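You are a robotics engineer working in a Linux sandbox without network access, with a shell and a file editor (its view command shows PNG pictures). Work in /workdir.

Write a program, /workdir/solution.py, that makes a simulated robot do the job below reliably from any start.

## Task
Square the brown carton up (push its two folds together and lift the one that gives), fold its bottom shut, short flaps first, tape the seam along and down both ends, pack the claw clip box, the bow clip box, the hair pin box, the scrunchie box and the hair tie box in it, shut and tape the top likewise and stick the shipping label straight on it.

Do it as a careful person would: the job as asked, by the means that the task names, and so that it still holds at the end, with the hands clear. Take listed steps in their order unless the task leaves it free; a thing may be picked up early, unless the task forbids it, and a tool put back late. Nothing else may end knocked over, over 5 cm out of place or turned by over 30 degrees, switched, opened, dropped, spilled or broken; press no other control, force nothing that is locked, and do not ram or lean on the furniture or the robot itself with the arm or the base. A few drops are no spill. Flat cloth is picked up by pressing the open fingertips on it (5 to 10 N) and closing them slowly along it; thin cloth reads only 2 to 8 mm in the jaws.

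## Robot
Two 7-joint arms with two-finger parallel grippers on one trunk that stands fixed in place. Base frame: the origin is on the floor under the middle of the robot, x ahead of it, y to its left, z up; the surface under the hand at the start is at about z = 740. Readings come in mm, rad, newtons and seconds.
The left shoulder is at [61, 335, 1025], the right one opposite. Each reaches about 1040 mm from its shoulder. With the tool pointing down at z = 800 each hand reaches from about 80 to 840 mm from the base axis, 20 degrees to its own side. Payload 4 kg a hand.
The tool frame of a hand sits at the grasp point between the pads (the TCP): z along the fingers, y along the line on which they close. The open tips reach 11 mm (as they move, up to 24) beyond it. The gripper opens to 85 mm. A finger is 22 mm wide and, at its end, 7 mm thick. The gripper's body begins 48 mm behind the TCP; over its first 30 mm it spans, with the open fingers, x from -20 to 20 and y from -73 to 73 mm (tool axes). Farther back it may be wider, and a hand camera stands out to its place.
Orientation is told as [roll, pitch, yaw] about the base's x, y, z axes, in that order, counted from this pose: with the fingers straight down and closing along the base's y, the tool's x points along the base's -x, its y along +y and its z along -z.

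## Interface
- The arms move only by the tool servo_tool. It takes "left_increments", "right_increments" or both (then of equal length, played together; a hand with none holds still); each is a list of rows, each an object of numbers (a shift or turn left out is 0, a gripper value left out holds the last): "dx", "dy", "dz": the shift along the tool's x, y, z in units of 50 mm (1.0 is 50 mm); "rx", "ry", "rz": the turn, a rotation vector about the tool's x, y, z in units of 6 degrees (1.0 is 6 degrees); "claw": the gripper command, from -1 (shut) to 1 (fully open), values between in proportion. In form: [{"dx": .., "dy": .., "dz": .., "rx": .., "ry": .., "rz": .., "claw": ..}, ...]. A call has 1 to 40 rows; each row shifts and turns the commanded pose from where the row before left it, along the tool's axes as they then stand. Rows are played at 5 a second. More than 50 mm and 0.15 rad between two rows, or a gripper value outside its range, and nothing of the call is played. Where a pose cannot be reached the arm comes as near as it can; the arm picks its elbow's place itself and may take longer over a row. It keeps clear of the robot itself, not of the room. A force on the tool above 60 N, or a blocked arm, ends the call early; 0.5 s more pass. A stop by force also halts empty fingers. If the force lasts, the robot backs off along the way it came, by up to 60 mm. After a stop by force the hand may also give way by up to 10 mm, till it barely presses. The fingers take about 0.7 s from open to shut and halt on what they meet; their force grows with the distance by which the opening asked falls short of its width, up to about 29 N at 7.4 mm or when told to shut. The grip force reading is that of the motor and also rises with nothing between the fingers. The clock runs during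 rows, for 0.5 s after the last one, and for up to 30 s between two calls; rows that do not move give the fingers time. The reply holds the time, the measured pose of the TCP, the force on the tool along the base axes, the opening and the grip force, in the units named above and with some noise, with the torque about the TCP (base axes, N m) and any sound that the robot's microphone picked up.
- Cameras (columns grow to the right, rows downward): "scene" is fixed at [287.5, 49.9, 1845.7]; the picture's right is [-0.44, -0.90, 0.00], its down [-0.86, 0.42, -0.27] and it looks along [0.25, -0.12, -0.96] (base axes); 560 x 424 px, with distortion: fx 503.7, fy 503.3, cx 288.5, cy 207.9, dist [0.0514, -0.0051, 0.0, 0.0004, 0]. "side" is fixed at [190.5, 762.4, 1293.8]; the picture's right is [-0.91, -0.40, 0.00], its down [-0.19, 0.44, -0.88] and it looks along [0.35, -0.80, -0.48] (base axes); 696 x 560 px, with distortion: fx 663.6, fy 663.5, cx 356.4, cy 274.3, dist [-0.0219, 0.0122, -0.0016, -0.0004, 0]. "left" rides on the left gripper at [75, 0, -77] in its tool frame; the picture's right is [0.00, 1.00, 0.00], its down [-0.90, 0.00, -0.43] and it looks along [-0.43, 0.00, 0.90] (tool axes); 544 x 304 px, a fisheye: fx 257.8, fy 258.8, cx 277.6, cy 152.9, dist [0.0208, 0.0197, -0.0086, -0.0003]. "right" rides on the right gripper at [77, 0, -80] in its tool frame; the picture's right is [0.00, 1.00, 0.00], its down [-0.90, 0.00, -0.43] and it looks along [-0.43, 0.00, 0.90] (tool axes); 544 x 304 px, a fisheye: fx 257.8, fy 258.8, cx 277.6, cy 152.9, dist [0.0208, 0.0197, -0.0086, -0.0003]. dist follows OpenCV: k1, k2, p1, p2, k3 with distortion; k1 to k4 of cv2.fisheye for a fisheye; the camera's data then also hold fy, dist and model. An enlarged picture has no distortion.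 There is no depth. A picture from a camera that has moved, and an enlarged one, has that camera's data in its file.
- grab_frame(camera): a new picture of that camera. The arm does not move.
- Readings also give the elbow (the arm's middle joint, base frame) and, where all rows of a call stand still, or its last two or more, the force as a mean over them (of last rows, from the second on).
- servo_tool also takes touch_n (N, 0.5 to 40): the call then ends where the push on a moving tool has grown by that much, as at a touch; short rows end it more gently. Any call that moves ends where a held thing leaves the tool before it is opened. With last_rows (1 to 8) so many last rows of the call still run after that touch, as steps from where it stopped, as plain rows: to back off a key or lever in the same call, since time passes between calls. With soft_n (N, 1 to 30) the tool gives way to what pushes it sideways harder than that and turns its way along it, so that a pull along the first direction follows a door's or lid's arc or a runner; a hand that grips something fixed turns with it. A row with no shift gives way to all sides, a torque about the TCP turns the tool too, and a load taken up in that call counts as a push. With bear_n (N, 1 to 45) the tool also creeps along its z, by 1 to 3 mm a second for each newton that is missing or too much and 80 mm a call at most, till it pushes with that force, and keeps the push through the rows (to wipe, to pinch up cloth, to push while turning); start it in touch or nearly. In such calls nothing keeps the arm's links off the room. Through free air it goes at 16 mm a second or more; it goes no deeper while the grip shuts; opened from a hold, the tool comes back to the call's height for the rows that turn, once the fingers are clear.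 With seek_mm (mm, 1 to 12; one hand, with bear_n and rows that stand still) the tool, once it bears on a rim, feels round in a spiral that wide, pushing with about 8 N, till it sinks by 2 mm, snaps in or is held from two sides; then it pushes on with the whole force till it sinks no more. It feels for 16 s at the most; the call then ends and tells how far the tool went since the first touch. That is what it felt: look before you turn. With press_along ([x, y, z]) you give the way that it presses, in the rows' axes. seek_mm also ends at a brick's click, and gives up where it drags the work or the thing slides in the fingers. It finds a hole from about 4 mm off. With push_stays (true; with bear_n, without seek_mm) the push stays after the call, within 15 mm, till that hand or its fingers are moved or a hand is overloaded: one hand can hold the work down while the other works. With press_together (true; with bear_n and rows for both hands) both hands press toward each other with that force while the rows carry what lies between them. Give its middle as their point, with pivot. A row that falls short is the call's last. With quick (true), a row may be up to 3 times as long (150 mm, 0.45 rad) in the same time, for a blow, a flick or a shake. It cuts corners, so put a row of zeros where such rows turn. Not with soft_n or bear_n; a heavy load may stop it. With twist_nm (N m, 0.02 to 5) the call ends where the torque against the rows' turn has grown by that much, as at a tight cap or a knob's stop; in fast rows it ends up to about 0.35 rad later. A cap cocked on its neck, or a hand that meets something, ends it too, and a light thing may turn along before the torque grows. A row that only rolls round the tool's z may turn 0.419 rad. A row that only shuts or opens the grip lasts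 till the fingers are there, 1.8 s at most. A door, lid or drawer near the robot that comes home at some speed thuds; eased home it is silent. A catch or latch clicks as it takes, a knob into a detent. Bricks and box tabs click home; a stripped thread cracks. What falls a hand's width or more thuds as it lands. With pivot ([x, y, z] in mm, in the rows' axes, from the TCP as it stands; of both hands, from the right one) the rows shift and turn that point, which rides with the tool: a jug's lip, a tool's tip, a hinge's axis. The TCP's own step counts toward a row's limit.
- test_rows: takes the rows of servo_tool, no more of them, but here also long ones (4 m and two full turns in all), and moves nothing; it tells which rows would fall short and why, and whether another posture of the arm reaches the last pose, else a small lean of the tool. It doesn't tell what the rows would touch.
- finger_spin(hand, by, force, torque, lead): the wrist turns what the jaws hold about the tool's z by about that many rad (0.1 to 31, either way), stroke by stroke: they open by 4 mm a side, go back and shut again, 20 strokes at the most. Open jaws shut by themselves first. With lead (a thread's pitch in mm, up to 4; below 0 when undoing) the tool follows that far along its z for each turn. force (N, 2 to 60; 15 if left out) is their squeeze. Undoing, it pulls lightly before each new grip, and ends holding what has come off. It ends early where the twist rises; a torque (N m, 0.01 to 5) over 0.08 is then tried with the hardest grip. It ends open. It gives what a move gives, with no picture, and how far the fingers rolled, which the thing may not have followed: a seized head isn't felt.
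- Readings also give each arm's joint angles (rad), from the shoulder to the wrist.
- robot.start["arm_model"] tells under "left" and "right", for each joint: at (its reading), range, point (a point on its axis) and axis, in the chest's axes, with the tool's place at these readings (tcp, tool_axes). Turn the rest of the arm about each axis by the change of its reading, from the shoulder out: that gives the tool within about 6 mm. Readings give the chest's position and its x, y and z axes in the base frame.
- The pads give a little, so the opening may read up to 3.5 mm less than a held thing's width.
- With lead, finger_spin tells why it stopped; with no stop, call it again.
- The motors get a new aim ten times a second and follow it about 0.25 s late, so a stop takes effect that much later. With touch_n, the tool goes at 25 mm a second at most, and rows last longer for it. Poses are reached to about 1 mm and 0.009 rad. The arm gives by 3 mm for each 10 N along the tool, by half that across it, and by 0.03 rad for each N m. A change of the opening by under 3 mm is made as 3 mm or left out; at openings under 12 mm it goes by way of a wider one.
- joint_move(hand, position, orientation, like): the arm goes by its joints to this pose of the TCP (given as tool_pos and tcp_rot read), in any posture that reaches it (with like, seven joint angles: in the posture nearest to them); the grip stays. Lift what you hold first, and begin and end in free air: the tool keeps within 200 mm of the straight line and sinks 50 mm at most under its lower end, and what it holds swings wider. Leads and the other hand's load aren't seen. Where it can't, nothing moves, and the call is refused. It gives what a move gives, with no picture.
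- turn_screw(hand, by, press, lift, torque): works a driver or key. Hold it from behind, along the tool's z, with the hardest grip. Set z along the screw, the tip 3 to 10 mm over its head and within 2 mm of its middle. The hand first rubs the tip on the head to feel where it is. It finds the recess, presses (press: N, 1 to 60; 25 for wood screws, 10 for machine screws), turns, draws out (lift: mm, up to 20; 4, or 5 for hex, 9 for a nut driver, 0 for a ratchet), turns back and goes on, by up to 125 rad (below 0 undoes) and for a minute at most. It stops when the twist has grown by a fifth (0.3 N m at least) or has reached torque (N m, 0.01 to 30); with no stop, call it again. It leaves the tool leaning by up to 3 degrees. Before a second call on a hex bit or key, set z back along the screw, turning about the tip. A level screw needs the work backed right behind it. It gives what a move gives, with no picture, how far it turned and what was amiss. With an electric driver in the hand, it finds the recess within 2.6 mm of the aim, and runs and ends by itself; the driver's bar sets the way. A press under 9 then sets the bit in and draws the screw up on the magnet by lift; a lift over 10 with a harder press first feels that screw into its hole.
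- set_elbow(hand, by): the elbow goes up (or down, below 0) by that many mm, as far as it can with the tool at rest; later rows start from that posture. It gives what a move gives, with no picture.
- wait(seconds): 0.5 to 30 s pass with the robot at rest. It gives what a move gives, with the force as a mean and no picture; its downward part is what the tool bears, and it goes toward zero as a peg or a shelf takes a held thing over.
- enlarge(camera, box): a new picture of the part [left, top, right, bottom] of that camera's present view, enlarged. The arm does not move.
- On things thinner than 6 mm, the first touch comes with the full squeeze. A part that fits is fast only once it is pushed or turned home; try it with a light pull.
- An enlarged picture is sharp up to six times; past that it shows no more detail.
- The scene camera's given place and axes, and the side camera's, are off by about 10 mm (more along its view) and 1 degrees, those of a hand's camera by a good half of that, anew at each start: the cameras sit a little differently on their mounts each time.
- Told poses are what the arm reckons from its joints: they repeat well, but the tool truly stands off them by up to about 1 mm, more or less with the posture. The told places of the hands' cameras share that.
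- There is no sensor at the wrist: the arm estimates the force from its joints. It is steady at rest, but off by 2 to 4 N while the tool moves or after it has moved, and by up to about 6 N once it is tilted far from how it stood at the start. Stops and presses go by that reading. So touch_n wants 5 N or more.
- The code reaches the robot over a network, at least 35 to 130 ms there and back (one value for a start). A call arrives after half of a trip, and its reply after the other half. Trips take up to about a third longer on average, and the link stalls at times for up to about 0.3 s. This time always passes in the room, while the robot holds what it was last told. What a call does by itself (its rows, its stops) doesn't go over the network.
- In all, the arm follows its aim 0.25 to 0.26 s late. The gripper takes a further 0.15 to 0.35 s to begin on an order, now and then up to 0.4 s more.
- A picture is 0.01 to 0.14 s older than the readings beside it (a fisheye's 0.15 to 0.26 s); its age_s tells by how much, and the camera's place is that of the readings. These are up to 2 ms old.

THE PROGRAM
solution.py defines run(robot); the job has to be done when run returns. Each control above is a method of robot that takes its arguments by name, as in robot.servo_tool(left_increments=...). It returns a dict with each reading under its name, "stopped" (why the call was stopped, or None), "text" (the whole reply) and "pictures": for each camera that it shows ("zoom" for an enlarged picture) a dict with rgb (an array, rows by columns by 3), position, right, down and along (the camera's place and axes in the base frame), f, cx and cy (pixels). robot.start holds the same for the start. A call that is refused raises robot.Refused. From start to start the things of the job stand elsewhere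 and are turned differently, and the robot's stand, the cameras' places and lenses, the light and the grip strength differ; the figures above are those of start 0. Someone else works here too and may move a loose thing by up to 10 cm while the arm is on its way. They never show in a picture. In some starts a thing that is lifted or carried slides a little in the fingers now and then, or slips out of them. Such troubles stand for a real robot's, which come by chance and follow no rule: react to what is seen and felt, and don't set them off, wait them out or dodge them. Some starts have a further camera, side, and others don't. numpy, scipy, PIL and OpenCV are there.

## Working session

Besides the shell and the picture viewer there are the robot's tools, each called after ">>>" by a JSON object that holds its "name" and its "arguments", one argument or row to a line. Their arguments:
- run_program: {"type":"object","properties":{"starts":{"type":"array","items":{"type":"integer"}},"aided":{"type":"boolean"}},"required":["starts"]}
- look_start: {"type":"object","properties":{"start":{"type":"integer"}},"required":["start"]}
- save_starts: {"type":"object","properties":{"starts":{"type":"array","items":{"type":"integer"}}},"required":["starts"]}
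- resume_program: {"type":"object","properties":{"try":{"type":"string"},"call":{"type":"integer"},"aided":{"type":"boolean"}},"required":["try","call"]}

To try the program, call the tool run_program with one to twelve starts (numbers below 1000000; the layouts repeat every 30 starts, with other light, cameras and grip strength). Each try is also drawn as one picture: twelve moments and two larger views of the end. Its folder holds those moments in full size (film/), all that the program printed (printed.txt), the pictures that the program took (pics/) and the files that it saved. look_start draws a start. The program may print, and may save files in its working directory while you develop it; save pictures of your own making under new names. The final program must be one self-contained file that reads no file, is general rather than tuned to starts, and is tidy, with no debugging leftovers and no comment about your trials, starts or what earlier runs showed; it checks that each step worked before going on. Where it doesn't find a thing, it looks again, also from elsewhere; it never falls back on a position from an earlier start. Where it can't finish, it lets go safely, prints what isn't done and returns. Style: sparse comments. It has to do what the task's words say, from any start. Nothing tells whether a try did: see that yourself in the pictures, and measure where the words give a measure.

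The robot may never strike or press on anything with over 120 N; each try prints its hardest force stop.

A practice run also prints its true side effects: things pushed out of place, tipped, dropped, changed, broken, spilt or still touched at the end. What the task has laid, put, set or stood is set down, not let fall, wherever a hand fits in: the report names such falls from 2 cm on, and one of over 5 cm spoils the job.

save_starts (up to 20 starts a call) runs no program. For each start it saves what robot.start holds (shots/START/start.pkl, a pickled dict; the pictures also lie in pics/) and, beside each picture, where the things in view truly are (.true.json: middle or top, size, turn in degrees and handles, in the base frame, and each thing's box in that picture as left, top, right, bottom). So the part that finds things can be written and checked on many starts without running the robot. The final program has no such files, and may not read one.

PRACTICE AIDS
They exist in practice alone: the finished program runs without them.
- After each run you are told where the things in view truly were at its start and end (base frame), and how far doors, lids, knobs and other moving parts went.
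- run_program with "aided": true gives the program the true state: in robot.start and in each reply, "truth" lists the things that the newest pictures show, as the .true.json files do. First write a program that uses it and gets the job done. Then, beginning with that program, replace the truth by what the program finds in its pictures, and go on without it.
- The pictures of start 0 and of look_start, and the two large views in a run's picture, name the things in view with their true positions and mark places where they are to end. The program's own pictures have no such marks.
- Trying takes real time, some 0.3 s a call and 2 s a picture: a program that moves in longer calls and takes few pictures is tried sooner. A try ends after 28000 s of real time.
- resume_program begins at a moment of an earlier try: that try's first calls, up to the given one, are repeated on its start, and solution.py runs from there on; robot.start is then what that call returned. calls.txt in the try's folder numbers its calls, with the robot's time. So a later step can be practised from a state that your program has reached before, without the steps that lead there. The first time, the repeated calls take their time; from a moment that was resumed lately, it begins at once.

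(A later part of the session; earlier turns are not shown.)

```bash
cd /workdir && sed -n 300,560p src/job.py
```

```text
        def route(slant):
            pick = holding_gun(*gun, gun_grip(slant, 183.5))
            return [shift(pick, 110*Z), pick, shift(pick, 190*np.sin((38-slant)*DEG)*Z), shift(pick, 190*Z)]

        slant = first_good((20, 16, 12, 8, 4), lambda s: self.ease('left', route(s), ('gun',)), 15)
        above, pick, tipped, high = route(slant)
        self.stage('left', [above, pick, high], 55, ('gun',))
        self.go('left', shift(pick, 45*Z))
        self.confirm('tape gun', gun[0], fit_gun([self.view('left')], gun))
        if self.go('left', pick, step=8, touch_n=12):
            raise Failed('the hand met something on its way to the gun')
        self.grip('left', 20.5)
        if not 19 < self.gap('left') < 27:
            raise Failed('the handle is not between the fingers')
        if self.gun_home is None:
            self.gun_home, self.gun_rest = gun, shift(pick, -6*gun[1][:, 0])
        self.gun_taken, self.in_hand = True, SAGGED
        self.room.drop('gun')
        self.note_grip()
        self.go('left', tipped, step=4)
        self.grip('left', 0)
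        self.carrying.add('left')
        self.go('left', high, step=15)

    def withdraw_gun(self):
        p, R = self.aim['left'] = self.pose('left')
        roller = p-R @ self.in_hand[1].T @ self.in_hand[0]
        if roller[2] < self.top()+40 and norm((roller-self.place)[:2]) < 200:
            if roller[2] < self.top()+5:
                self.nudge('left', 30*self.axis*np.sign((roller-self.place) @ self.axis), step=6)
            self.nudge('left', Z*(self.top()+60-roller[2]), step=12)

    def put_gun_back(self):
        self.stage('left', [shift(self.gun_rest, 190*Z), self.gun_rest], None, ('gun', 'leaflet'))
        self.go('left', shift(self.gun_rest, 120*Z), step=20)
        self.go('left', shift(self.gun_rest, Z), step=6)
        self.carrying.discard('left')
        self.grip('left', 50)
        self.gun_taken, self.arm['left'].load = False, NO_LOAD
        self.note_gun(*self.gun_home)
        self.nudge('left', 40*Z, step=10)
        self.nudge('left', 150*Z)

    def return_gun(self):
        if not self.gun_taken:
            self.take_gun()
        self.park('right')
        self.put_gun_back()
        (roller, axes), (home, home_axes) = self.see_gun(), self.gun_home
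        if norm(roller-home) > 30 or norm(rotvec(axes.T @ home_axes)) > 10*DEG:
            raise Failed('the gun does not lie where it lay')
        self.gun_home = None

    def run_tape(self):
        where = self.place, -self.axis, self.top()

        def poses(*stretches):
            return taping(*where, self.in_hand, *stretches)

        self.stage('left', [before_taping(*where, self.in_hand)]+poses(*TAPE_PASS), None, ('carton', 'gun'), True)
        self.hold_seam()
        self.see_grip()
        self.go('left', *poses(TAPE_START), step=15)
        self.heard = ''
        self.go('left', *poses(TAPE_FIRST_END), step=3.5)
        if 'rip' not in self.heard:
            raise Failed('the tape did not take')
        aside = beside_seam(*where)
        self.nudge('right', 25*Z, step=6)
        self.go('right', shift(aside, 25*Z), step=10, gap=0)
        self.go('right', shift(aside, -8*Z), step=4)
        self.go('left', *poses(TAPE_TOP), step=5)
        self.go('left', *poses(TAPE_FAR_END), step=3)
        for tilt in range(50, 17, -4):
            self.go('left', *poses([(107+(62-tilt)*.15, -60, tilt)]), step=4, angle=2)
            if 'snap' in self.heard:
                break
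        else:
            raise Failed('the tape was not cut')
        self.tape_laid = True
        self.go('left', *poses([(150, -60, tilt)]), step=5)
        self.go('left', *poses(TAPE_LEAVE[1:]), step=20, angle=5)
        self.nudge('right', 30*Z, step=10)
        self.nudge('right', 90*Z+30*across(self.axis))

    def tape_seam(self):
        if not self.tape_laid:
            self.line_up()
            self.park('right')
            self.take_gun()
            self.run_tape()
        if self.gun_home is not None:
            self.return_gun()
        taped, self.tape_laid = self.seam_is_taped(), False
        if not taped:
            raise Failed('the tape does not run along the seam and down both ends')

    # Packing

    def pack(self, name, aside, floor, lengthwise=False):
        """Sets a box down aside from the carton's middle, at the height floor."""
        self.park('left')
        if self.is_packed(name):
            return
        if norm(self.place-self.spot) > 30:
            self.line_up()
            self.park('left')
        box = self.see_box(name)
        middle, along = box[0], level(box[1][:, 0])
        length, width, height = BOXES[name]
        span, hold = (length if lengthwise else width), min(height-8, 17)
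        inward = -np.sign(aside)*across(-self.axis)
        outward = middle-at_height(self.arm['right'].shoulder, middle[2])
        tilt = turn(across(outward), -np.interp(norm(outward), (660, 740), (0, 9)))

        def route(x):
            R = tilt @ lean(-x, Z, 85)
            pick = at_tip(middle+(height/2-hold)*Z, R, span)
            slope = 90+np.arcsin(R[:, 2] @ x)/DEG
            rest = at_tip(at_height(self.place-abs(aside)*inward, floor+height-hold), lean(-inward, Z, slope), span)
            above = shift(pick, -90*R[:, 2])
            high = at_height(above[0]-unit(outward)*np.interp(norm(outward), (600, 740), (0, 70)), 970), R
            return [above, pick, above, high, (at_height(rest[0], 970), rest[1]), rest]

        x = across(along) if lengthwise else along
        _, pick, above, high, over, rest = path = self.choose('right', [route(x), route(-x)], ('carton', 'tray'))
        self.stage('right', path, span+11, ('carton', 'tray'))
        self.go('right', shift(pick, -(hold+12)*pick[1][:, 2]))
        self.confirm(name, middle, fit_box([self.view('right')], name, box))
        if self.go('right', pick, step=5, touch_n=12):
            raise Failed(f'the hand met something on its way to the {name}')
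        self.grip('right', span-5)
        if abs(self.gap('right')-span+1) > 3:
            raise Failed(f'the {name} is not between the fingers')
        self.way_back = name, span, [high, above, pick]
        self.carrying.add('right')
        self.nudge('right', 30*Z, step=8)
        self.go('right', above, high, over, step=25)
        self.confirm_carton('right')
        self.go('right', rest, step=5, touch_n=12)
        self.carrying.clear()
        self.way_back = None
        self.grip('right', span+8)
        self.nudge('right', -25*rest[1][:, 2], step=6)
        self.go('right', over, step=20)
        if not self.is_packed(name):
            raise Failed(f'the {name} is not in the carton')

    def put_box_back(self):
        (name, span, (high, above, pick)), self.way_back = self.way_back, None
        here = self.aim['right'] = self.pose('right')
        if self.gap('right') < span-3.5:
            self.boxes[name] = here[0]
            return
        if norm((here[0]-pick[0])[:2]) > 40:
            self.go('right', (at_height(here[0], high[0][2]), here[1]), high, above, step=25)
        self.go('right', pick, step=5, touch_n=12)

    # Labelling

    def stick_label(self):
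        self.see_carton()
        label = self.see_label()
        middle, along = label[0], label[1][:, 0]

        def held(side, origin, axes):
            p, R = label_pinch(side)
            return origin+axes @ p, axes @ R

        def taking(side):
            pinch = held(side, middle, frame(Z, along))
            before = shift(pinch, -60*pinch[1][:, 2])
            return [shift(before, 130*Z), before, pinch, shift(pinch, 50*(Z-along)), shift(pinch, 200*Z-70*along)]

        def goal(t):
            return at_height(self.place+39*across(t), self.top())

        def laying(side, t):
            axes = turn(across(t), 25) @ frame(Z, t)
            low = held(side, goal(t)+22*Z-33*t+33*axes[:, 0], axes)
            out = shift(low, -35*low[1][:, 2])
            return [shift(low, 100*Z), shift(low, 35*Z), low, out, shift(out, 90*Z)]

        def dab(a, z):
            return at_tip(goal(t)+a*t+z*Z, frame(-Z, t), 34)

        ways = [(side, yaw) for yaw in (bearing(-self.axis), 60, 70, 80, 90) for side in (35, 50, 65, 80)]
        side, yaw = first_good(ways, lambda w: min(self.ease('left', taking(w[0])), self.ease('left', laying(w[0], heading(w[1])))), 15)
        if yaw != ways[0][1]:
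            self.turn_carton(self.place, -heading(yaw), 270)
            self.see_carton()
        t = -self.axis
        take, lay = taking(side), laying(side, t)
        self.stage('left', take, 30)
        self.confirm('label', middle, fit_label([self.view('left')], label))
        self.go('left', take[1])
        if self.go('left', take[2], step=8, touch_n=12):
            raise Failed('the hand met something on its way to the label')
        self.grip('left', 0)
        self.go('left', take[3], step=4)
        self.go('left', take[4], step=20)
        self.stage('left', lay)
        self.go('left', lay[1], step=15)
        self.go('left', lay[2], step=5)
        self.stage('right', [dab(38, 90), dab(38, 0), dab(-40, 0)], 34, alone=True)
        self.go('right', dab(38, 15))
        self.go('right', dab(38, -4), step=4)
        self.go('right', dab(38, 5), dab(22, 5), dab(22, -4), step=4)
        self.grip('left', 14)
        self.go('left', lay[3], step=5)
        self.go('left', lay[4])
        self.park('left')
        for a, b in ((22, 5), (5, -12), (-12, -27), (-27, -40), (-40, 41)):
            self.go('right', dab(a, 12), dab(b, 12), dab(b, -4), step=4)
        self.go('right', dab(41, 90), step=20)
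        self.see_carton()
        (_, axes), agree = fit_label(self.views, (goal(t), frame(Z, t)))
        if agree < .7:
            raise Failed('the label is not on the carton')
        if abs(axes[:, 1] @ self.axis) > np.sin(5*DEG):
            print('The label sits askew.')

    def steps(self):
        return [('find the things', self.survey),
                ('square the carton up', self.square_up),
                ('turn it bottom up', self.turn_to, 90),
                ('fold the short bottom flaps', self.fold_short_flaps),
                ('fold the long bottom flaps', self.fold_long_flaps),
                ('tape the bottom', self.tape_seam),
                ('stand it upright', self.turn_to, 270),
                ('spread the top flaps', self.spread_long_flaps),
                *[('pack the '+name, self.pack, name, *place) for name, place in PACKING.items()],
                ('fold the short top flaps', self.fold_short_flaps),
                ('fold the long top flaps', self.fold_long_flaps),
                ('tape the top', self.tape_seam),
                ('stick the label on', self.stick_label),
                ('clear the hands', self.let_go)]

    def work(self):
        steps = self.steps()
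        while steps and self.attempt(*steps[0][1:]):
            steps.pop(0)
        if steps:
            print('Not done:', ', '.join(step[0] for step in steps))


def run(robot):
    Job(robot).work()
```

```bash
cd /workdir && cat src/see.py; cat src/dev2.py
```

```text
class Eyes(Bot):
    """Knows where the things are."""

    def __init__(self, robot):
        super().__init__(robot)
        self.mount, self.views = {}, []
        self.place, self.axis, self.roll, self.shear, self.flaps = None, -Y, 0, 2., OPEN
        self.seen_roll, self.in_hand = 0, SAGGED
        self.gun = self.label = self.tray = None
        self.boxes = {}

    def top(self):
        return TOP_UPSIDE_DOWN if self.roll == 90 else TOP_UPRIGHT

    def view(self, h):
        self.wait(.5)
        view = View(self.call('grab_frame', camera=h)['pictures'][h], self.pose(h), self.gap(h))
        if h in self.mount:
            view.settle(*self.mount[h])
        return view

    def look(self, h, target, along, distance, ups):
        other = HANDS[h == 'left']
        if norm((self.aim[other][0]-target)[:2]) < 330:
            self.park(other)
        self.stage(h, self.choose(h, [[viewpoint(target, along, distance, up)] for up in ups], ()), 85, ())
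        return self.view(h)

    def find(self, name, h, search, target, distance, ups, along=-Z, middle=lambda found: found[0]):
        """Looks again, from elsewhere, until the thing is plainly seen near the picture's middle."""
        self.views = []
        for k in range(5):
            self.views = [self.look(h, target, along, distance, ups[k:]+ups[:k])]+self.views[:2]
            found, agree = search(self.views)
            if agree > .6:
                off, target = norm((middle(found)-target)[:2]), at_height(middle(found), target[2])
                if agree > GOOD and off < 60:
                    return found
            else:
                distance = 420
            along = .35*heading(100+140*k)-Z
        raise Failed(f'the {name} is not plainly seen')

    def confirm(self, name, place, fitted):
        found, agree = fitted
        if agree < .7 or norm((found[0]-place)[:2]) > 11:
            raise Failed(f'the {name} is not where it was')

    # The first look round

    def calibrate(self, h):
        side = 1 if h == 'left' else -1

        def look(target, tilt, distance, up):
            target = at_height(target+self.random.normal(0, 15, 3), TABLE)
            return self.look(h, target, tilt-Z, distance, [heading(side*(up+d)) for d in (0, 30, -30)])

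        def settle(error, margin):
            for view in views:
                view.settle(error, wood, margin)

        self.mount.pop(h, None)
        views = [look(V(x, side*y, 0), ahead*X, 430, up) for x, y, ahead, up in ((470, 240, 0, 90), (480, 280, 0, 0), (640, 140, .4, -20))]
        wood = wood_tint(views)
        settle(np.zeros(6), 25)
        carton = largest(views, TABLE, 'card')[1]
        self.room.put('leaflet', carton+400*X, 0, (400, 900, 265))
        views += [look(carton, tilt, distance, up) for tilt, distance, up in ((0*X, 260, 0), (-.2*side*Y, 310, -80), (.3*X, 420, -125))]
        settle(np.zeros(6), 25)
        x, agree = fit_mount(views)
        if agree < .9:
            raise Failed(f'the {h} camera does not show the flat carton plainly')
        settle(x[3:], 3)
        self.mount[h] = x[3:], wood
        self.place, self.axis = at_height(x, TABLE), heading(x[2])
        return views

    def survey(self):
        middles, radii = self.arm['right'].balls(self.joints('right')[None])
        self.room.wall = min(self.room.wall, (middles[0, :, 1]-radii).min()-25)
        self.room.put('things', V(560, 0, 0), 0, (700, 1500, 110))
        self.room.put('leaflet', V(880, 0, 0), 0, (400, 900, 265))
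        self.park('right', 85)
        views = self.calibrate('left')
        self.park('left')
        views += self.calibrate('right')
        near, far = table_corners(views)
        on_table = [view.within(near, far) for view in views]
        found = {'leaflet': find_leaflet(on_table), 'label': best_fit(search_label(views)), 'gun': best_fit(search_gun(views))}
        for name, (_, agree) in found.items():
            if agree < .75:
                raise Failed(f'the {name} is not plainly seen')
        self.boxes = {name: largest(views, TABLE+30, name)[1] for name in BOXES}
        self.tray = find_tray(on_table)
        self.room.edge, self.room.wall = near[:2]
        self.room.drop('things')
        self.room.put('tray', *self.tray, (218, 212, 38))
        self.note_leaflet(*found['leaflet'][0])
        self.note_label(*found['label'][0])
        self.note_gun(*found['gun'][0])

    def note_leaflet(self, edge, axes):
        R = axes @ turn(X, -33)
        self.room.boxes['leaflet'] = edge+axes @ V(0, 87, 133)+60*R[:, 1], R, V(212, 60, 160)

    # The carton

    def note_carton(self):
        points = np.concatenate(carton_parts(0*Z, 0, self.roll, self.shear, self.flaps))-TABLE*Z
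        low, high = points.min(0), points.max(0)
        middle = self.place+frame(Z, self.axis) @ (low+high)/2
        self.room.put('carton', middle, bearing(self.axis), (*(high-low)[:2], high[2]))

    def see_carton(self, h='left'):
        def search(views):
            return best_fit(search_carton(views, self.place, self.axis, (self.roll, self.seen_roll), self.shear, self.flaps), .86)

        self.note_carton()
        u, v = self.axis, across(self.axis)
        if self.roll % 180:
            way = at_height(self.place, self.top()), 320, [v, -u, u, -v]
        elif self.shear < 15:
            way = self.place-30*v, 400, [v, -v, u, -u]
        else:
            way = self.place+50*Z, 380, [-v, u, -u, v], .55*v-Z
        self.place, self.axis, self.roll, self.shear, self.flaps = self.find('carton', h, search, *way)
        self.seen_roll = self.roll
        self.note_carton()

    def confirm_carton(self, *hands):
        views = [self.view(h) for h in hands]
        self.confirm('carton', self.place, fit_carton(views, self.place, self.axis, self.roll, self.shear, self.flaps))

    def seam_is_taped(self):
        self.see_carton()
        t, g, middle = -self.axis, across(self.axis), at_height(self.place, self.top())
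        shows = [np.quantile(stands_out(self.views[0], middle+np.outer(range(-90, 91, 15), t), g), .2)]
        for h, n in (('left', t), ('right', -t)):
            end = middle+LONG/2*n
            view = self.look(h, end-20*Z, -.83*n-Z, 220, [n, across(n), -across(n)])
            shows.append(stands_out(view, end-np.outer((20, 30), Z), g).min())
        return min(shows) > .17 and self.flaps[2:].min() > 75

    # The gun

    def note_gun(self, roller, axes):
        self.gun = roller, axes
        for part, middle, half in (('handle', V(-222, 30, 0), V(75, 13, 17)), ('roll', V(-104, 57, 0), V(52, 52, 29)),
                                   ('roller', V(-25, 10, 0), V(39, 24, 29))):
            self.room.boxes['gun '+part] = roller+axes @ middle, axes, half

    def note_grip(self):
        self.arm['left'].load = gun_balls(self.in_hand)

    def see_gun(self):
        def middle(pose):
            return pose[0]+pose[1] @ V(-150, 30, 0)

        self.note_gun(*self.find('tape gun', 'left', lambda views: best_fit(search_gun(views)),
                                 at_height(middle(self.gun), GUN_AXIS), 300, [-Y, Y, X], middle=middle))
        return self.gun

    def see_grip(self):
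        view = self.view('left')
        p, R = view.pose
        axes = R @ self.in_hand[1].T
        (roller, axes), agree = fit_gun([view], (p-axes @ self.in_hand[0], axes), IN_FINGERS, axes, 'white')
        if agree < GOOD:
            raise Failed('the gun does not sit in the hand as it should')
        place = (p-roller) @ axes
        self.in_hand = gun_grip(np.arcsin(axes[:, 0] @ R[:, 2])/DEG, -place[0], place[2])
        self.note_grip()

    # The boxes and the label

    def floor_at(self, spot):
        middle, yaw = self.tray
        return TRAY_FLOOR if np.abs((spot-middle) @ turn(Z, yaw))[:2].max() < 100 else TABLE

    def see_box(self, name):
        pose = self.find(name, 'right', lambda views: best_fit(search_box(views, name, self.floor_at)),
                         at_height(self.boxes[name], TABLE+25), 250, [X, Y, -Y, -X])
        self.boxes[name] = pose[0]
        return pose

    def is_packed(self, name):
        self.see_carton('right')
        found = patches(chart(self.views[:1], TABLE+50, name) > .5)
        spots = [np.abs((middle-self.place) @ frame(Z, self.axis)) for area, middle, *_ in found if area > 700]
        return any(a < LONG/2 and b < SHORT/2 for a, b, _ in spots)

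    def note_label(self, middle, axes):
        self.label = middle, axes
        self.room.put('feeder', middle+60*axes[:, 0], bearing(axes[:, 0]), (110, 100, 106))

    def see_label(self):
        self.note_label(*self.find('label', 'left', lambda views: best_fit(search_label(views), .88), self.label[0], 240, [X, -Y, Y]))
        return self.label

import sys, traceback
from copy import deepcopy
DATA = []; STATES = {}; RESUME = None; LAST = 99; FIRST = 0; SHOT = [0]
_view = Job.view
SKIP = ('robot', 'last', 'arm', 'room', 'random', 'views', 'steps', 'attempt')
def _dev_view(self, h):
    v = _view(self, h); names = [f.name for f in traceback.extract_stack()]
    tag = [n for n in names if n.startswith(('see_', 'survey', 'confirm', 'seam_is'))] or [names[-2]]
    DATA.append(dict(tag=tag[-1], hand=h, pic=LASTPIC[0], pose=self.pose(h), gap=self.gap(h), t=self.last['t'], truth=deepcopy(TRUTH), seen=list(SEEN),
                     me={k: deepcopy(v) for k, v in self.__dict__.items() if k not in SKIP}))
    return v
Job.view = _dev_view
_best = best_fit
def best_fit(*a):
    r = _best(*a); AGREE.append(r[1]); return r
AGREE = []
def I(v): return str([int(round(x)) for x in np.ravel(v)]).replace(' ', '')
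def _errors(self, name, a, r):
    T = TRUTH; n = 'brown carton '
    if name == 'see_carton':
        s = 'roll %d %s yaw %.0f shear %.0f flaps %s' % (self.roll, I(self.place[:2]), bearing(self.axis), self.shear, I(self.flaps))
        if n+'back wall' in SEEN and n[:-1] in SEEN:
            side = 'bottom' if self.roll < 180 else 'top'; c = T[n[:-1]]
            s += ' err %s %.1f true %.0f %s' % (I((self.place-(V(*c['centre'])+T[n+'back wall']['centre'])/2)[:2]), wrap(bearing(self.axis)-c['yaw'], 180), T.get(n+'left wall', {'now': 0})['now'], I([T.get(n+k+' '+side+' flap', {'now': 0})['now'] for k in ('left', 'right', 'front', 'back')]))
        return s
    if name == 'see_gun':
        h = r[0]+r[1] @ V(-235, 30, 0); g = T.get('blue tape gun')
        return '%s up %s' % (I(h), I(r[1][2]*10))+(' err %s %.1f tilt %d' % (I(h-g['handles'][0]), wrap(bearing(r[1][:, 0])-g['yaw']), g['tilt']) if g else '')
    if name == 'see_grip':
        p, R = self.pose('left'); p0, R0 = self.in_hand; s0 = np.arcsin(R0[0, 2])/DEG; s = '%.1f %s gap %.1f' % (s0, p0, self.gap('left')); g = T.get('blue tape gun')
        if g:
            A = R @ R0.T; h, m = (V(*g['handles'][0])-p) @ A, (V(*g['centre'])-p) @ A
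            sag = np.arctan2(h[2]-m[2], m[0]-h[0])/DEG; m = m @ turn(Y, sag); s += ' true %.1f %.1f %.1f' % (s0+sag, m[0]+142, -m[2])
        return s
    if name == 'see_box':
        b = T.get(a[0]); return '%s up %s' % (I(r[0]), I(r[1][2]*10))+(' err %s %.0f tilt %d' % (I(r[0]-b['centre']), wrap(bearing(r[1][:, 0])-b['yaw'], 90), b['tilt']) if b else '')
    if name == 'see_label':
        b = T.get('shipping label'); return I(r[0])+(' err %s %.1f' % (I(r[0]-b['centre']), wrap(bearing(r[1][:, 0])-b['yaw']-90)) if b else '')
    if name == 'survey': return 'edge %.0f wall %.0f mounts %s' % (self.room.edge, self.room.wall, [m[0] for m in self.mount.values()])
    if name == 'confirm': return '%s %s %.2f' % (a[0], I(a[2][0][0]-a[1]), a[2][1])
    return str(r)
def _log(name):
    f = getattr(Job, name)
    def g(self, *a, **k):
        n = len(DATA); del AGREE[:]
        if name == 'confirm': print('    confirm', _errors(self, name, a, 0)); return f(self, *a)
        r = f(self, *a, **k); print('    %s @%d%s' % (name, n, '+%d' % (len(DATA)-n) if len(DATA)-n > 1 else ''), _errors(self, name, a, r), I(np.array(AGREE)*100)); return r
    g.__name__ = name; setattr(Job, name, g)
for _n in 'see_carton see_gun see_grip see_box see_label survey confirm seam_is_taped'.split(): _log(_n)
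def shot(b, name):
    SHOT[0] += 1
    try: zoom_at(b, 'side' if 'side' in CAMS else 'scene', at_height(b.place, 830), 260, 'z%02d_%s' % (SHOT[0], name))
    except Exception as e: print('no shot', e)
def _watch(name):
    f = getattr(Job, name)
    def g(self, *a, **k):
        try: return f(self, *a, **k)
        except Failed: raise
        except Exception: print(traceback.format_exc()); raise
        finally:
            if WATCH: shot(self, name)
            state(self, name, bool(WATCH))
    g.__name__ = name; setattr(Job, name, g)
WATCH = 0
for _n in 'survey square_up push_folds set_creases turn_carton spread_long_flaps fold_short_flaps fold_long_flaps hold_seam take_gun run_tape put_gun_back pack stick_label'.split(): _watch(_n)
def run(robot):
    global CAMS
    if RESUME:
        d = pickle.loads(RESUME); b = Job.__new__(Job); b.carrying = set(); b.__dict__.update(d['job']); b.robot = robot; TRUTH.update(d['truth']); CAMS = d['cams']
        b.arm = {h: Arm.__new__(Arm) for h in HANDS}; b.room = Room(); b.room.__dict__.update(d['room'])
        for h in HANDS: b.arm[h].__dict__.update(d['arm'][h])
        b.wait(.5)
        for h in HANDS:
            if norm(b.lag(h)) > 3 and norm(b.force(h)) < 5: print('RESYNC', h, b.lag(h)); b.aim[h] = b.pose(h)
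    else:
        b = Job(robot); CAMS = list(robot.start['pictures'])
        for t in robot.start.get('truth', []): TRUTH[t['name']] = t
    steps = b.steps(); count = [FIRST]; attempt = b.attempt
    def dev_attempt(step, *a, **k):
        if sys._getframe(1).f_code.co_name == 'work':
            STATES[count[0]] = (b.last['t'], pickle.dumps(dict(job={k: v for k, v in b.__dict__.items() if k not in ('robot', 'arm', 'room', 'steps', 'attempt', 'views')}, truth=TRUTH, cams=CAMS, room=b.room.__dict__, arm={h: b.arm[h].__dict__ for h in HANDS})))
            print('#%d' % count[0], steps[count[0]][0], 't=%.0f' % b.last['t']); count[0] += 1
        return attempt(step, *a, **k)
    b.attempt = dev_attempt; b.steps = lambda: steps[FIRST:LAST]
    t0 = time.time()
    try: b.work(); print('RESULT %.0f s real, %d troubles: %s' % (time.time()-t0, len(TROUBLES), '; '.join(t[:70] for t in TROUBLES[:4])))
    finally:
        pickle.dump(DATA, open('data.pkl', 'wb')); pickle.dump(STATES, open('states.pkl', 'wb'))
```

```bash
cd /workdir && cat src/vision.py; cat src/shapes.py
```

```text
# Hue and its tolerance, least and most strength of colour, all told from the grey that goes with the table's wood.
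COLOURS = {'grey': (0, 360, -1, .15), 'white': (0, 360, -1, .15), 'wood': (8, 25, .15, .4), 'card': (5, 11, .4, 9), 'tape': (2, 11, .75, 9),
           'blue': (182, 14, .25, 9), 'claw clip box': (233, 25, .17, 9), 'bow clip box': (-53, 25, .15, 9),
           'hair pin box': (156, 14, .25, 9), 'scrunchie box': (22, 8, .5, 9), 'hair tie box': (118, 22, .14, 9)}
MAP_CORNER, MAP_CELL = V(120, -860, 0), 3.
MAP = MAP_CORNER+MAP_CELL*np.moveaxis(np.mgrid[:340, :560, :1][..., 0], 0, -1)


def block(x, y, z):
    return V(*[(a, b, c) for a in x for b in y for c in z])


def cuboid(size):
    return block(*np.outer(size, (-.5, .5)))


def drum(x, y, radius, z):
    return V(*[(x+radius*np.cos(a), y+radius*np.sin(a), c) for a in np.arange(32)*np.pi/16 for c in z])


def ramp(x, width):
    return np.clip(.5+x/width, 0, 1)


class View:
    """A hand camera's picture, the rays of its pixels and their colours."""

    def __init__(self, picture, pose, gap):
        self.rgb, self.pose, self.gap = picture['rgb'], pose, gap
        self.told = picture['position'], np.column_stack([picture[k] for k in ('right', 'down', 'along')])
        self.focus, self.centre, self.bend = V(picture['f'], picture['fy']), V(picture['cx'], picture['cy']), V(*picture['dist'])
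        self.local = self.unbend(np.dstack(np.indices(self.rgb.shape[:2])[::-1]))
        r, g, b = np.log(cv2.GaussianBlur(np.float32(self.rgb), (0, 0), .8)+3).transpose(2, 0, 1)
        self.light, self.tint = (r+g+b)/3, r-b+1j*(g-(r+b)/2)
        self.bright = ramp(self.light-np.percentile(self.light, 80)+.5, .3)
        self.settle(np.zeros(6), 0, 30)

    def unbend(self, pixels):
        d = (pixels-self.centre)/self.focus
        angles = np.linspace(0, 1.3, 200)
        r = norm(d)[..., None]+1e-9
        angle = np.interp(r, angles*np.polyval([*self.bend[::-1], 1], angles**2), angles)
        return np.concatenate([d/r*np.sin(angle), np.cos(angle)], -1)

    def mounted(self, error):
        p, R = self.told
        return p+R @ error[:3], R @ Rotation.from_rotvec(error[3:]*DEG).as_matrix()

    def settle(self, error, wood, margin=3):
        """Takes the error of the camera's mount and the tint of the wood into account."""
        self.place, self.axes = self.mounted(error)
        self.rays = np.float32(self.local @ self.axes.T)
        colour = self.tint-wood+(.28+.04j)
        self.hue, self.strength = np.angle(colour)/DEG, np.abs(colour)
        half, (p, R) = self.gap/2, self.pose
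        finger = block((-11, 11), (half, half+13), (-20, tip_reach(self.gap))), np.r_[block((-14, 14), (half, half+25), [-18]), block((-20, 20), (0, half/5+62), [-55])]
        self.clear = self.outside([p+(part*(1, side, 1)) @ R.T for part in finger for side in (1, -1)], self.rays) > margin
        self.clear &= self.light > 2.5

    def within(self, low, high):
        """The same view, without what lies beyond the table's corners."""
        part = copy(self)
        spots = (self.place+self.rays*(TABLE-self.place[2])/np.minimum(self.rays[..., 2:], -.01))[..., :2]
        part.clear = self.clear & np.all((spots > low[:2]+8) & (spots < high[:2]-8), -1)
        return part

    def outside(self, parts, rays):
        """How many pixels each ray passes outside of these convex parts."""
        nearest = np.inf
        for part in parts:
            d = unit(part-self.place)
            flat = d @ frame(d.mean(0), self.axes[:, 0]+.3*self.axes[:, 1])
            rim = d[cv2.convexHull(np.float32(flat[:, :2]/flat[:, 2:]), returnPoints=False)[:, 0]]
            normals = np.cross(np.roll(rim, -1, 0), rim)
            nearest = np.minimum(nearest, (np.float32(unit(normals)) @ rays.reshape(-1, 3).T).max(0))
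        return self.focus[0]*nearest.reshape(rays.shape[:-1])

    def share(self, *colours):
        total = 0
        for colour in colours:
            hue, tolerance, least, most = COLOURS[colour]
            total += np.minimum.reduce([ramp(tolerance-np.abs(wrap(self.hue-hue)), 6), ramp(self.strength-least, .1),
                                        ramp(most-self.strength, .1), self.bright+(colour != 'white')])
        return np.minimum(total, 1)

    def pixels(self, P):
        d = (P-self.place) @ self.axes
        r = norm(d[..., :2])[..., None]+1e-9
        angle = np.minimum(np.arctan2(r, d[..., 2:]), 1.3)
        return np.float32(self.centre+self.focus*d[..., :2]/r*angle*np.polyval([*self.bend[::-1], 1], angle**2))

    def sample(self, image, P):
        return cv2.remap(np.float32(image), self.pixels(P).reshape(len(P), -1, 2), None, cv2.INTER_LINEAR).reshape(P.shape[:-1])


def wood_tint(views):
    """On the table, the wood's tint lies between that of grey things and that of card."""
    spots = MAP[100:220:4, 110:430:4]+TABLE*Z
    tints = np.concatenate([(v.sample(v.tint.real, spots)+1j*v.sample(v.tint.imag, spots))[v.sample(v.clear, spots) == 1] for v in views])
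    tints = tints[np.abs(tints.real-np.median(tints.real)) < .1]
    return np.median(tints.real)+1j*np.median(tints.imag)


def chart(views, z, *colours):
    """A map of how much of these colours the views show at the height z."""
    total = weight = 0
    for v in views:
        steep = v.clear*np.maximum(-v.rays[..., 2], 0)**4
        total, weight = total+v.sample(v.share(*colours)*steep, MAP+z*Z), weight+v.sample(steep, MAP+z*Z)
    return total/(weight+.005)


def patches(mask):
    """The area, middle, yaw and width of each patch on a map."""
    mask = cv2.morphologyEx(cv2.morphologyEx(np.uint8(mask), cv2.MORPH_CLOSE, np.ones((3, 3))), cv2.MORPH_OPEN, np.ones((3, 3)))
    found = []
    for outline in cv2.findContours(mask, cv2.RETR_EXTERNAL, cv2.CHAIN_APPROX_SIMPLE)[0]:
        a, b, c, _ = MAP_CORNER+MAP_CELL*np.c_[cv2.boxPoints(cv2.minAreaRect(outline))[:, ::-1], np.zeros(4)]
        found.append((cv2.contourArea(outline)*MAP_CELL**2, (a+c)/2, bearing(max(a-b, c-b, key=norm)), min(norm(a-b), norm(c-b))))
    return found


def largest(views, z, *colours):
    found = patches(chart(views, z, *colours) > .5)
    if not found:
        raise Failed(f'no {colours[0]} in sight')
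    return max(found, key=lambda patch: patch[0])


def fit(views, layers, model, guess, spread, warp=None):
    """Moves a model until its outlines lie on those in the views; also tells how well they agree.

    The model gives convex parts for each layer; a layer names its own colours and those that surely aren't its.
    """
    sheets = []
    for v in views:
        for k, (own, foreign) in enumerate(layers):
            seen = v.share(*own)
            sheets.append((v, k, seen, v.clear & (seen+v.share(*foreign) > .6)))

    def outside(x, all_rays):
        parts = model(x)
        return [v.outside(warp(x, v, parts[k]) if warp else parts[k], rays) for (v, k, _, _), rays in zip(sheets, all_rays)]

    def near_outlines(x, width):
        step, picked = max(1, int(width/2)), []
        thinned, size = np.s_[::step, ::step], 2*int(2.5*width/step)+1
        for (v, _, seen, known), far in zip(sheets, outside(x, [s[0].rays[thinned] for s in sheets])):
            band = (cv2.morphologyEx(np.uint8(far < .7), cv2.MORPH_GRADIENT, np.ones((size, size))) > 0) & known[thinned]
            skip = band.sum()//1500+1
            picked.append((v.rays[thinned][band][::skip], seen[thinned][band][::skip], np.full(band.sum(), step*skip**.5)[::skip]))
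        rays, seen, weights = zip(*picked)
        return rays, np.concatenate(seen), np.concatenate(weights)

    def misfit(x, rays, seen, width):
        return .5-.5*np.tanh(np.concatenate(outside(x, rays))/width)-seen

    x = guess = V(*guess)
    for width in (10, 10, 5, 2.5, 1.2):
        rays, seen, weights = near_outlines(x, width)
        for _ in range(4):
            costs = V(*[np.r_[misfit(y, rays, seen, width)*weights/(3*width**.5), (y-guess)/spread] for y in [x, *(x+.05*np.eye(len(x)))]])
            step = np.linalg.lstsq((costs[1:]-costs[0]).T/.05, costs[0], rcond=None)[0]
            x = x-step/max(1, np.abs(step).max()/(2*width))
    rays, seen, _ = near_outlines(x, 2.4)
    far = np.concatenate(outside(x, rays))
    wrong = np.abs((far < 0)-seen)[np.abs(far) > 2]
    return x, 1-(wrong.sum()+20)/(len(wrong)+40)


ANY = tuple(COLOURS)
ON_TABLE, TUMBLED, IN_FINGERS = V(99, 99, .01, .01, .01, 30), V(99, 99, 30, 20, 20, 30), V(30, .7, 30, .5, 20, .5)
OPEN = np.zeros(4)
GOOD = .82


def carton_parts(place, yaw, roll, shear, flaps):
    """Flaps holds the angles of the short and the long pair on the side that is being worked on."""
    side, walls, parts = V(np.cos(shear*DEG), 0, np.sin(shear*DEG)), [], []
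    bottom, top = (flaps, OPEN) if roll < 180 else (OPEN+90, flaps)
    for k, sign in enumerate((-1, 1, -1, 1)):
        along, half, hinge, out, middle = (side, 75, 41.7, np.cross(Y, side), 105*X) if k < 2 else (X, 105, 45.5, Z, 75*side)
        out, middle = sign*out, sign*(middle+1.75*out)
        walls.append(middle+cuboid((2*half+1.7, 2*hinge, 3.5)) @ V(along, Y, out))
        for end, angle in ((-Y, bottom[k]*DEG), (Y, top[k]*DEG)):
            c, s = np.cos(angle), np.sin(angle)
            parts.append(middle+hinge*end+block((3-half, half-3), (0, 75.7), (-1.75, 1.75)) @ V(along, c*end-s*out, s*end+c*out))
    height = {90: 121, 270: 47.5}.get(roll, 3.5+75*side[2])
    R = turn(Z, yaw) @ turn(X, -roll)
    return [at_height(place, TABLE+height)+part @ R.T for part in [np.concatenate(walls)]+parts]


def fit_carton(views, place, axis, roll, shear, flaps):
    x, agree = fit(views, [(('card',), ANY)], lambda x: [carton_parts(x, x[2], roll, x[3], x[4:])],
                   (*place[:2], bearing(axis), shear, *flaps), V(99, 99, 30, 1.5 if roll else 30, 5, 5, 10, 10))
    return (at_height(x, TABLE), heading(x[2]), roll, x[3], x[4:]), agree


def search_carton(views, place, axis, rolls, shear, flaps):
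    yield fit_carton(views, place, axis, rolls[0], shear, flaps)
    _, middle, yaw, _ = largest(views, TABLE+1.2*shear, 'card')
    for roll in dict.fromkeys(rolls):
        shapes = [(angle, OPEN) for angle in (2, 35, 65, 88)] if roll == 0 else [(88, OPEN)]
        if roll % 180:
            shapes += [(88, V(90, 90, angle, angle)) for angle in (0, 50, 90)]
        for shape in shapes:
            for turned in (0, wrap(yaw-bearing(axis), 90)):
                yield fit_carton(views, middle, turn(Z, turned) @ axis, roll, *shape)


def fit_mount(views):
    """Finds how a camera sits on its mount, and the flat carton with it, from the carton's outline."""

    def remounted(x, view, parts):
        p, R = view.mounted(x[3:])
        return [view.place+(part-p) @ R @ view.axes.T for part in parts]

    _, middle, yaw, _ = largest(views, TABLE, 'card')
    return fit(views, [(('card',), ANY)], lambda x: [carton_parts(x, x[2], 0, 2, OPEN)],
               (*middle[:2], wrap(yaw+90, 180)-90, *[0]*6), V(99, 99, 30, 8, 8, 12, .8, .8, .8), remounted)


def fit_body(views, layers, parts, pose, spread=ON_TABLE, axes=np.eye(3)):
    """Spread tells how far the pose may shift along these axes and turn about them."""

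    def moved(x):
        return pose[0]+axes @ x[:3], Rotation.from_rotvec(axes @ x[3:]*DEG).as_matrix() @ pose[1]

    def model(x):
        p, R = moved(x)
        return [[p+part @ R.T for part in layer] for layer in parts]

    x, agree = fit(views, layers, model, np.zeros(6), spread)
    return moved(x), agree


def fit_box(views, name, pose, spread=ON_TABLE):
    return fit_body(views, [((name,), ANY)], [[cuboid(BOXES[name])]], pose, spread)


def fit_label(views, pose):
    return fit_body(views, [(('white',), ('wood', 'card'))], [[cuboid((100, 70, .2))]], pose)


GUN_HANDLE, GUN_ROLL = block((-294, -165), (19, 41), (-15, 15)), drum(-102, 56, 53.7, (-25, 25))


def fit_gun(views, pose, spread=ON_TABLE, axes=np.eye(3), ground='wood'):
    facing = unit(views[0].place-pose[0]-pose[1] @ GUN_ROLL.mean(0)) @ pose[1][:, 2]
    hub = [drum(-102, 56, 37.2, [25.5*np.sign(facing)])]*int(abs(facing) > .5)
    layers = (('blue',), (ground, 'tape')), (('blue', 'tape'), (ground,))
    return fit_body(views, layers, [[GUN_HANDLE]+hub, [GUN_HANDLE, GUN_ROLL]], pose, spread, axes)


def best_fit(fits, enough=.92):
    """The first of these fits that agrees well with the pictures, or else the best."""
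    best = None, 0
    with suppress(Failed):
        for found in fits:
            best = max(best, found, key=lambda pair: pair[1])
            if best[1] > enough:
                break
    return best


def search_box(views, name, floor_at):
    _, middle, yaw, _ = largest(views, TABLE+25, name)
    for spread in (ON_TABLE, TUMBLED)[:len(views)]:
        for lying in (np.eye(3), turn(X, 90), turn(Z, 90) @ turn(Y, 90)):
            pose = at_height(middle, floor_at(middle)+np.abs(lying[2]) @ BOXES[name]/2), turn(Z, yaw) @ lying
            yield fit_box(views, name, pose, spread)


def search_gun(views):
    handles = [(middle, yaw+way) for area, middle, yaw, width in patches(chart(views, TABLE+45, 'blue') > .4)
               if area > 900 and width < 50 for way in (0, 180)]
    rolls = chart(views, TABLE+50, 'blue', 'tape', 'card')
    handles.sort(key=lambda h: -rolls[norm(MAP-h[0]-135*heading(h[1])) < 60].sum())
    for handle, yaw in handles[:2]:
        for over, lift in ((0, 0), (180, 0), (90, 0), (-90, 12))[:4 if len(views) > 1 else 1]:
            R = turn(Z, yaw) @ turn(Y, -lift) @ turn(X, over)
            yield fit_gun(views, (at_height(handle, GUN_AXIS+lift)-R @ GUN_HANDLE.mean(0), R), TUMBLED if over else ON_TABLE)


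def search_label(views):
    found = [patch for patch in patches(chart(views, LABEL_HEIGHT, 'white') > .5) if patch[1][1] > 0 and 2000 < patch[0] < 12000]
    for _, middle, yaw, _ in sorted(found, key=lambda patch: abs(patch[0]-6500))[:4]:
        yield fit_label(views, (at_height(middle, LABEL_HEIGHT), turn(Z, wrap(yaw, 180))))


def table_corners(views):
    wood = cv2.morphologyEx(np.uint8(chart(views, TABLE, 'wood') > .5), cv2.MORPH_OPEN, np.ones((7, 7)))
    rows, columns = np.flatnonzero(wood.sum(1) > 40), np.flatnonzero(wood.sum(0) > 30)
    if len(rows) < 130 or len(columns) < 300:
        raise Failed('too little of the table is in sight')
    return MAP[rows[0], columns[0]], MAP[rows[-1], columns[-1]]


def find_tray(views):
    boxes = largest(views, TABLE+25, *BOXES)[1]
    for area, middle, yaw, _ in patches(chart(views, TABLE+10, 'grey', *BOXES) > .5):
        if 34000 < area < 56000 and norm(middle-boxes) < 130:
            return middle, yaw
    raise Failed('no tray in sight')


def find_leaflet(views):
    """The leaflet's pose stands at the middle of its lower edge, with y toward its back."""
    parts = [[cuboid((420, 2, 318)) @ turn(X, -33).T+V(0, 87, 133), block((-210, 210), (0, 190), (0, 2))]]
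    labels = cv2.connectedComponents(np.uint8(chart(views, TABLE, 'grey') > .6))[1]
    paper = MAP[labels == 1+np.bincount(labels.ravel(), minlength=2)[1:].argmax()]
    left, right = [paper[np.argmin(paper @ V(1, slope, 0))] for slope in (-.35, .35)]
    return fit_body(views, [(('grey',), ('wood',))], parts, (at_height((left+right)/2, TABLE), turn(Z, bearing(right-left))))


def stands_out(view, spots, aside):
    """How much the colour at each spot differs from that on both sides of it."""

    def colour(steps):
        around = spots[:, None]+np.outer(steps, aside)
        return np.stack([view.sample(image, around).mean(1) for image in (view.tint.real, view.tint.imag, view.light)], 1)

    middle = colour(np.arange(-8, 9, 2))
    return np.minimum(*[norm(middle-colour(side*np.arange(42, 59, 2))) for side in (1, -1)])
```

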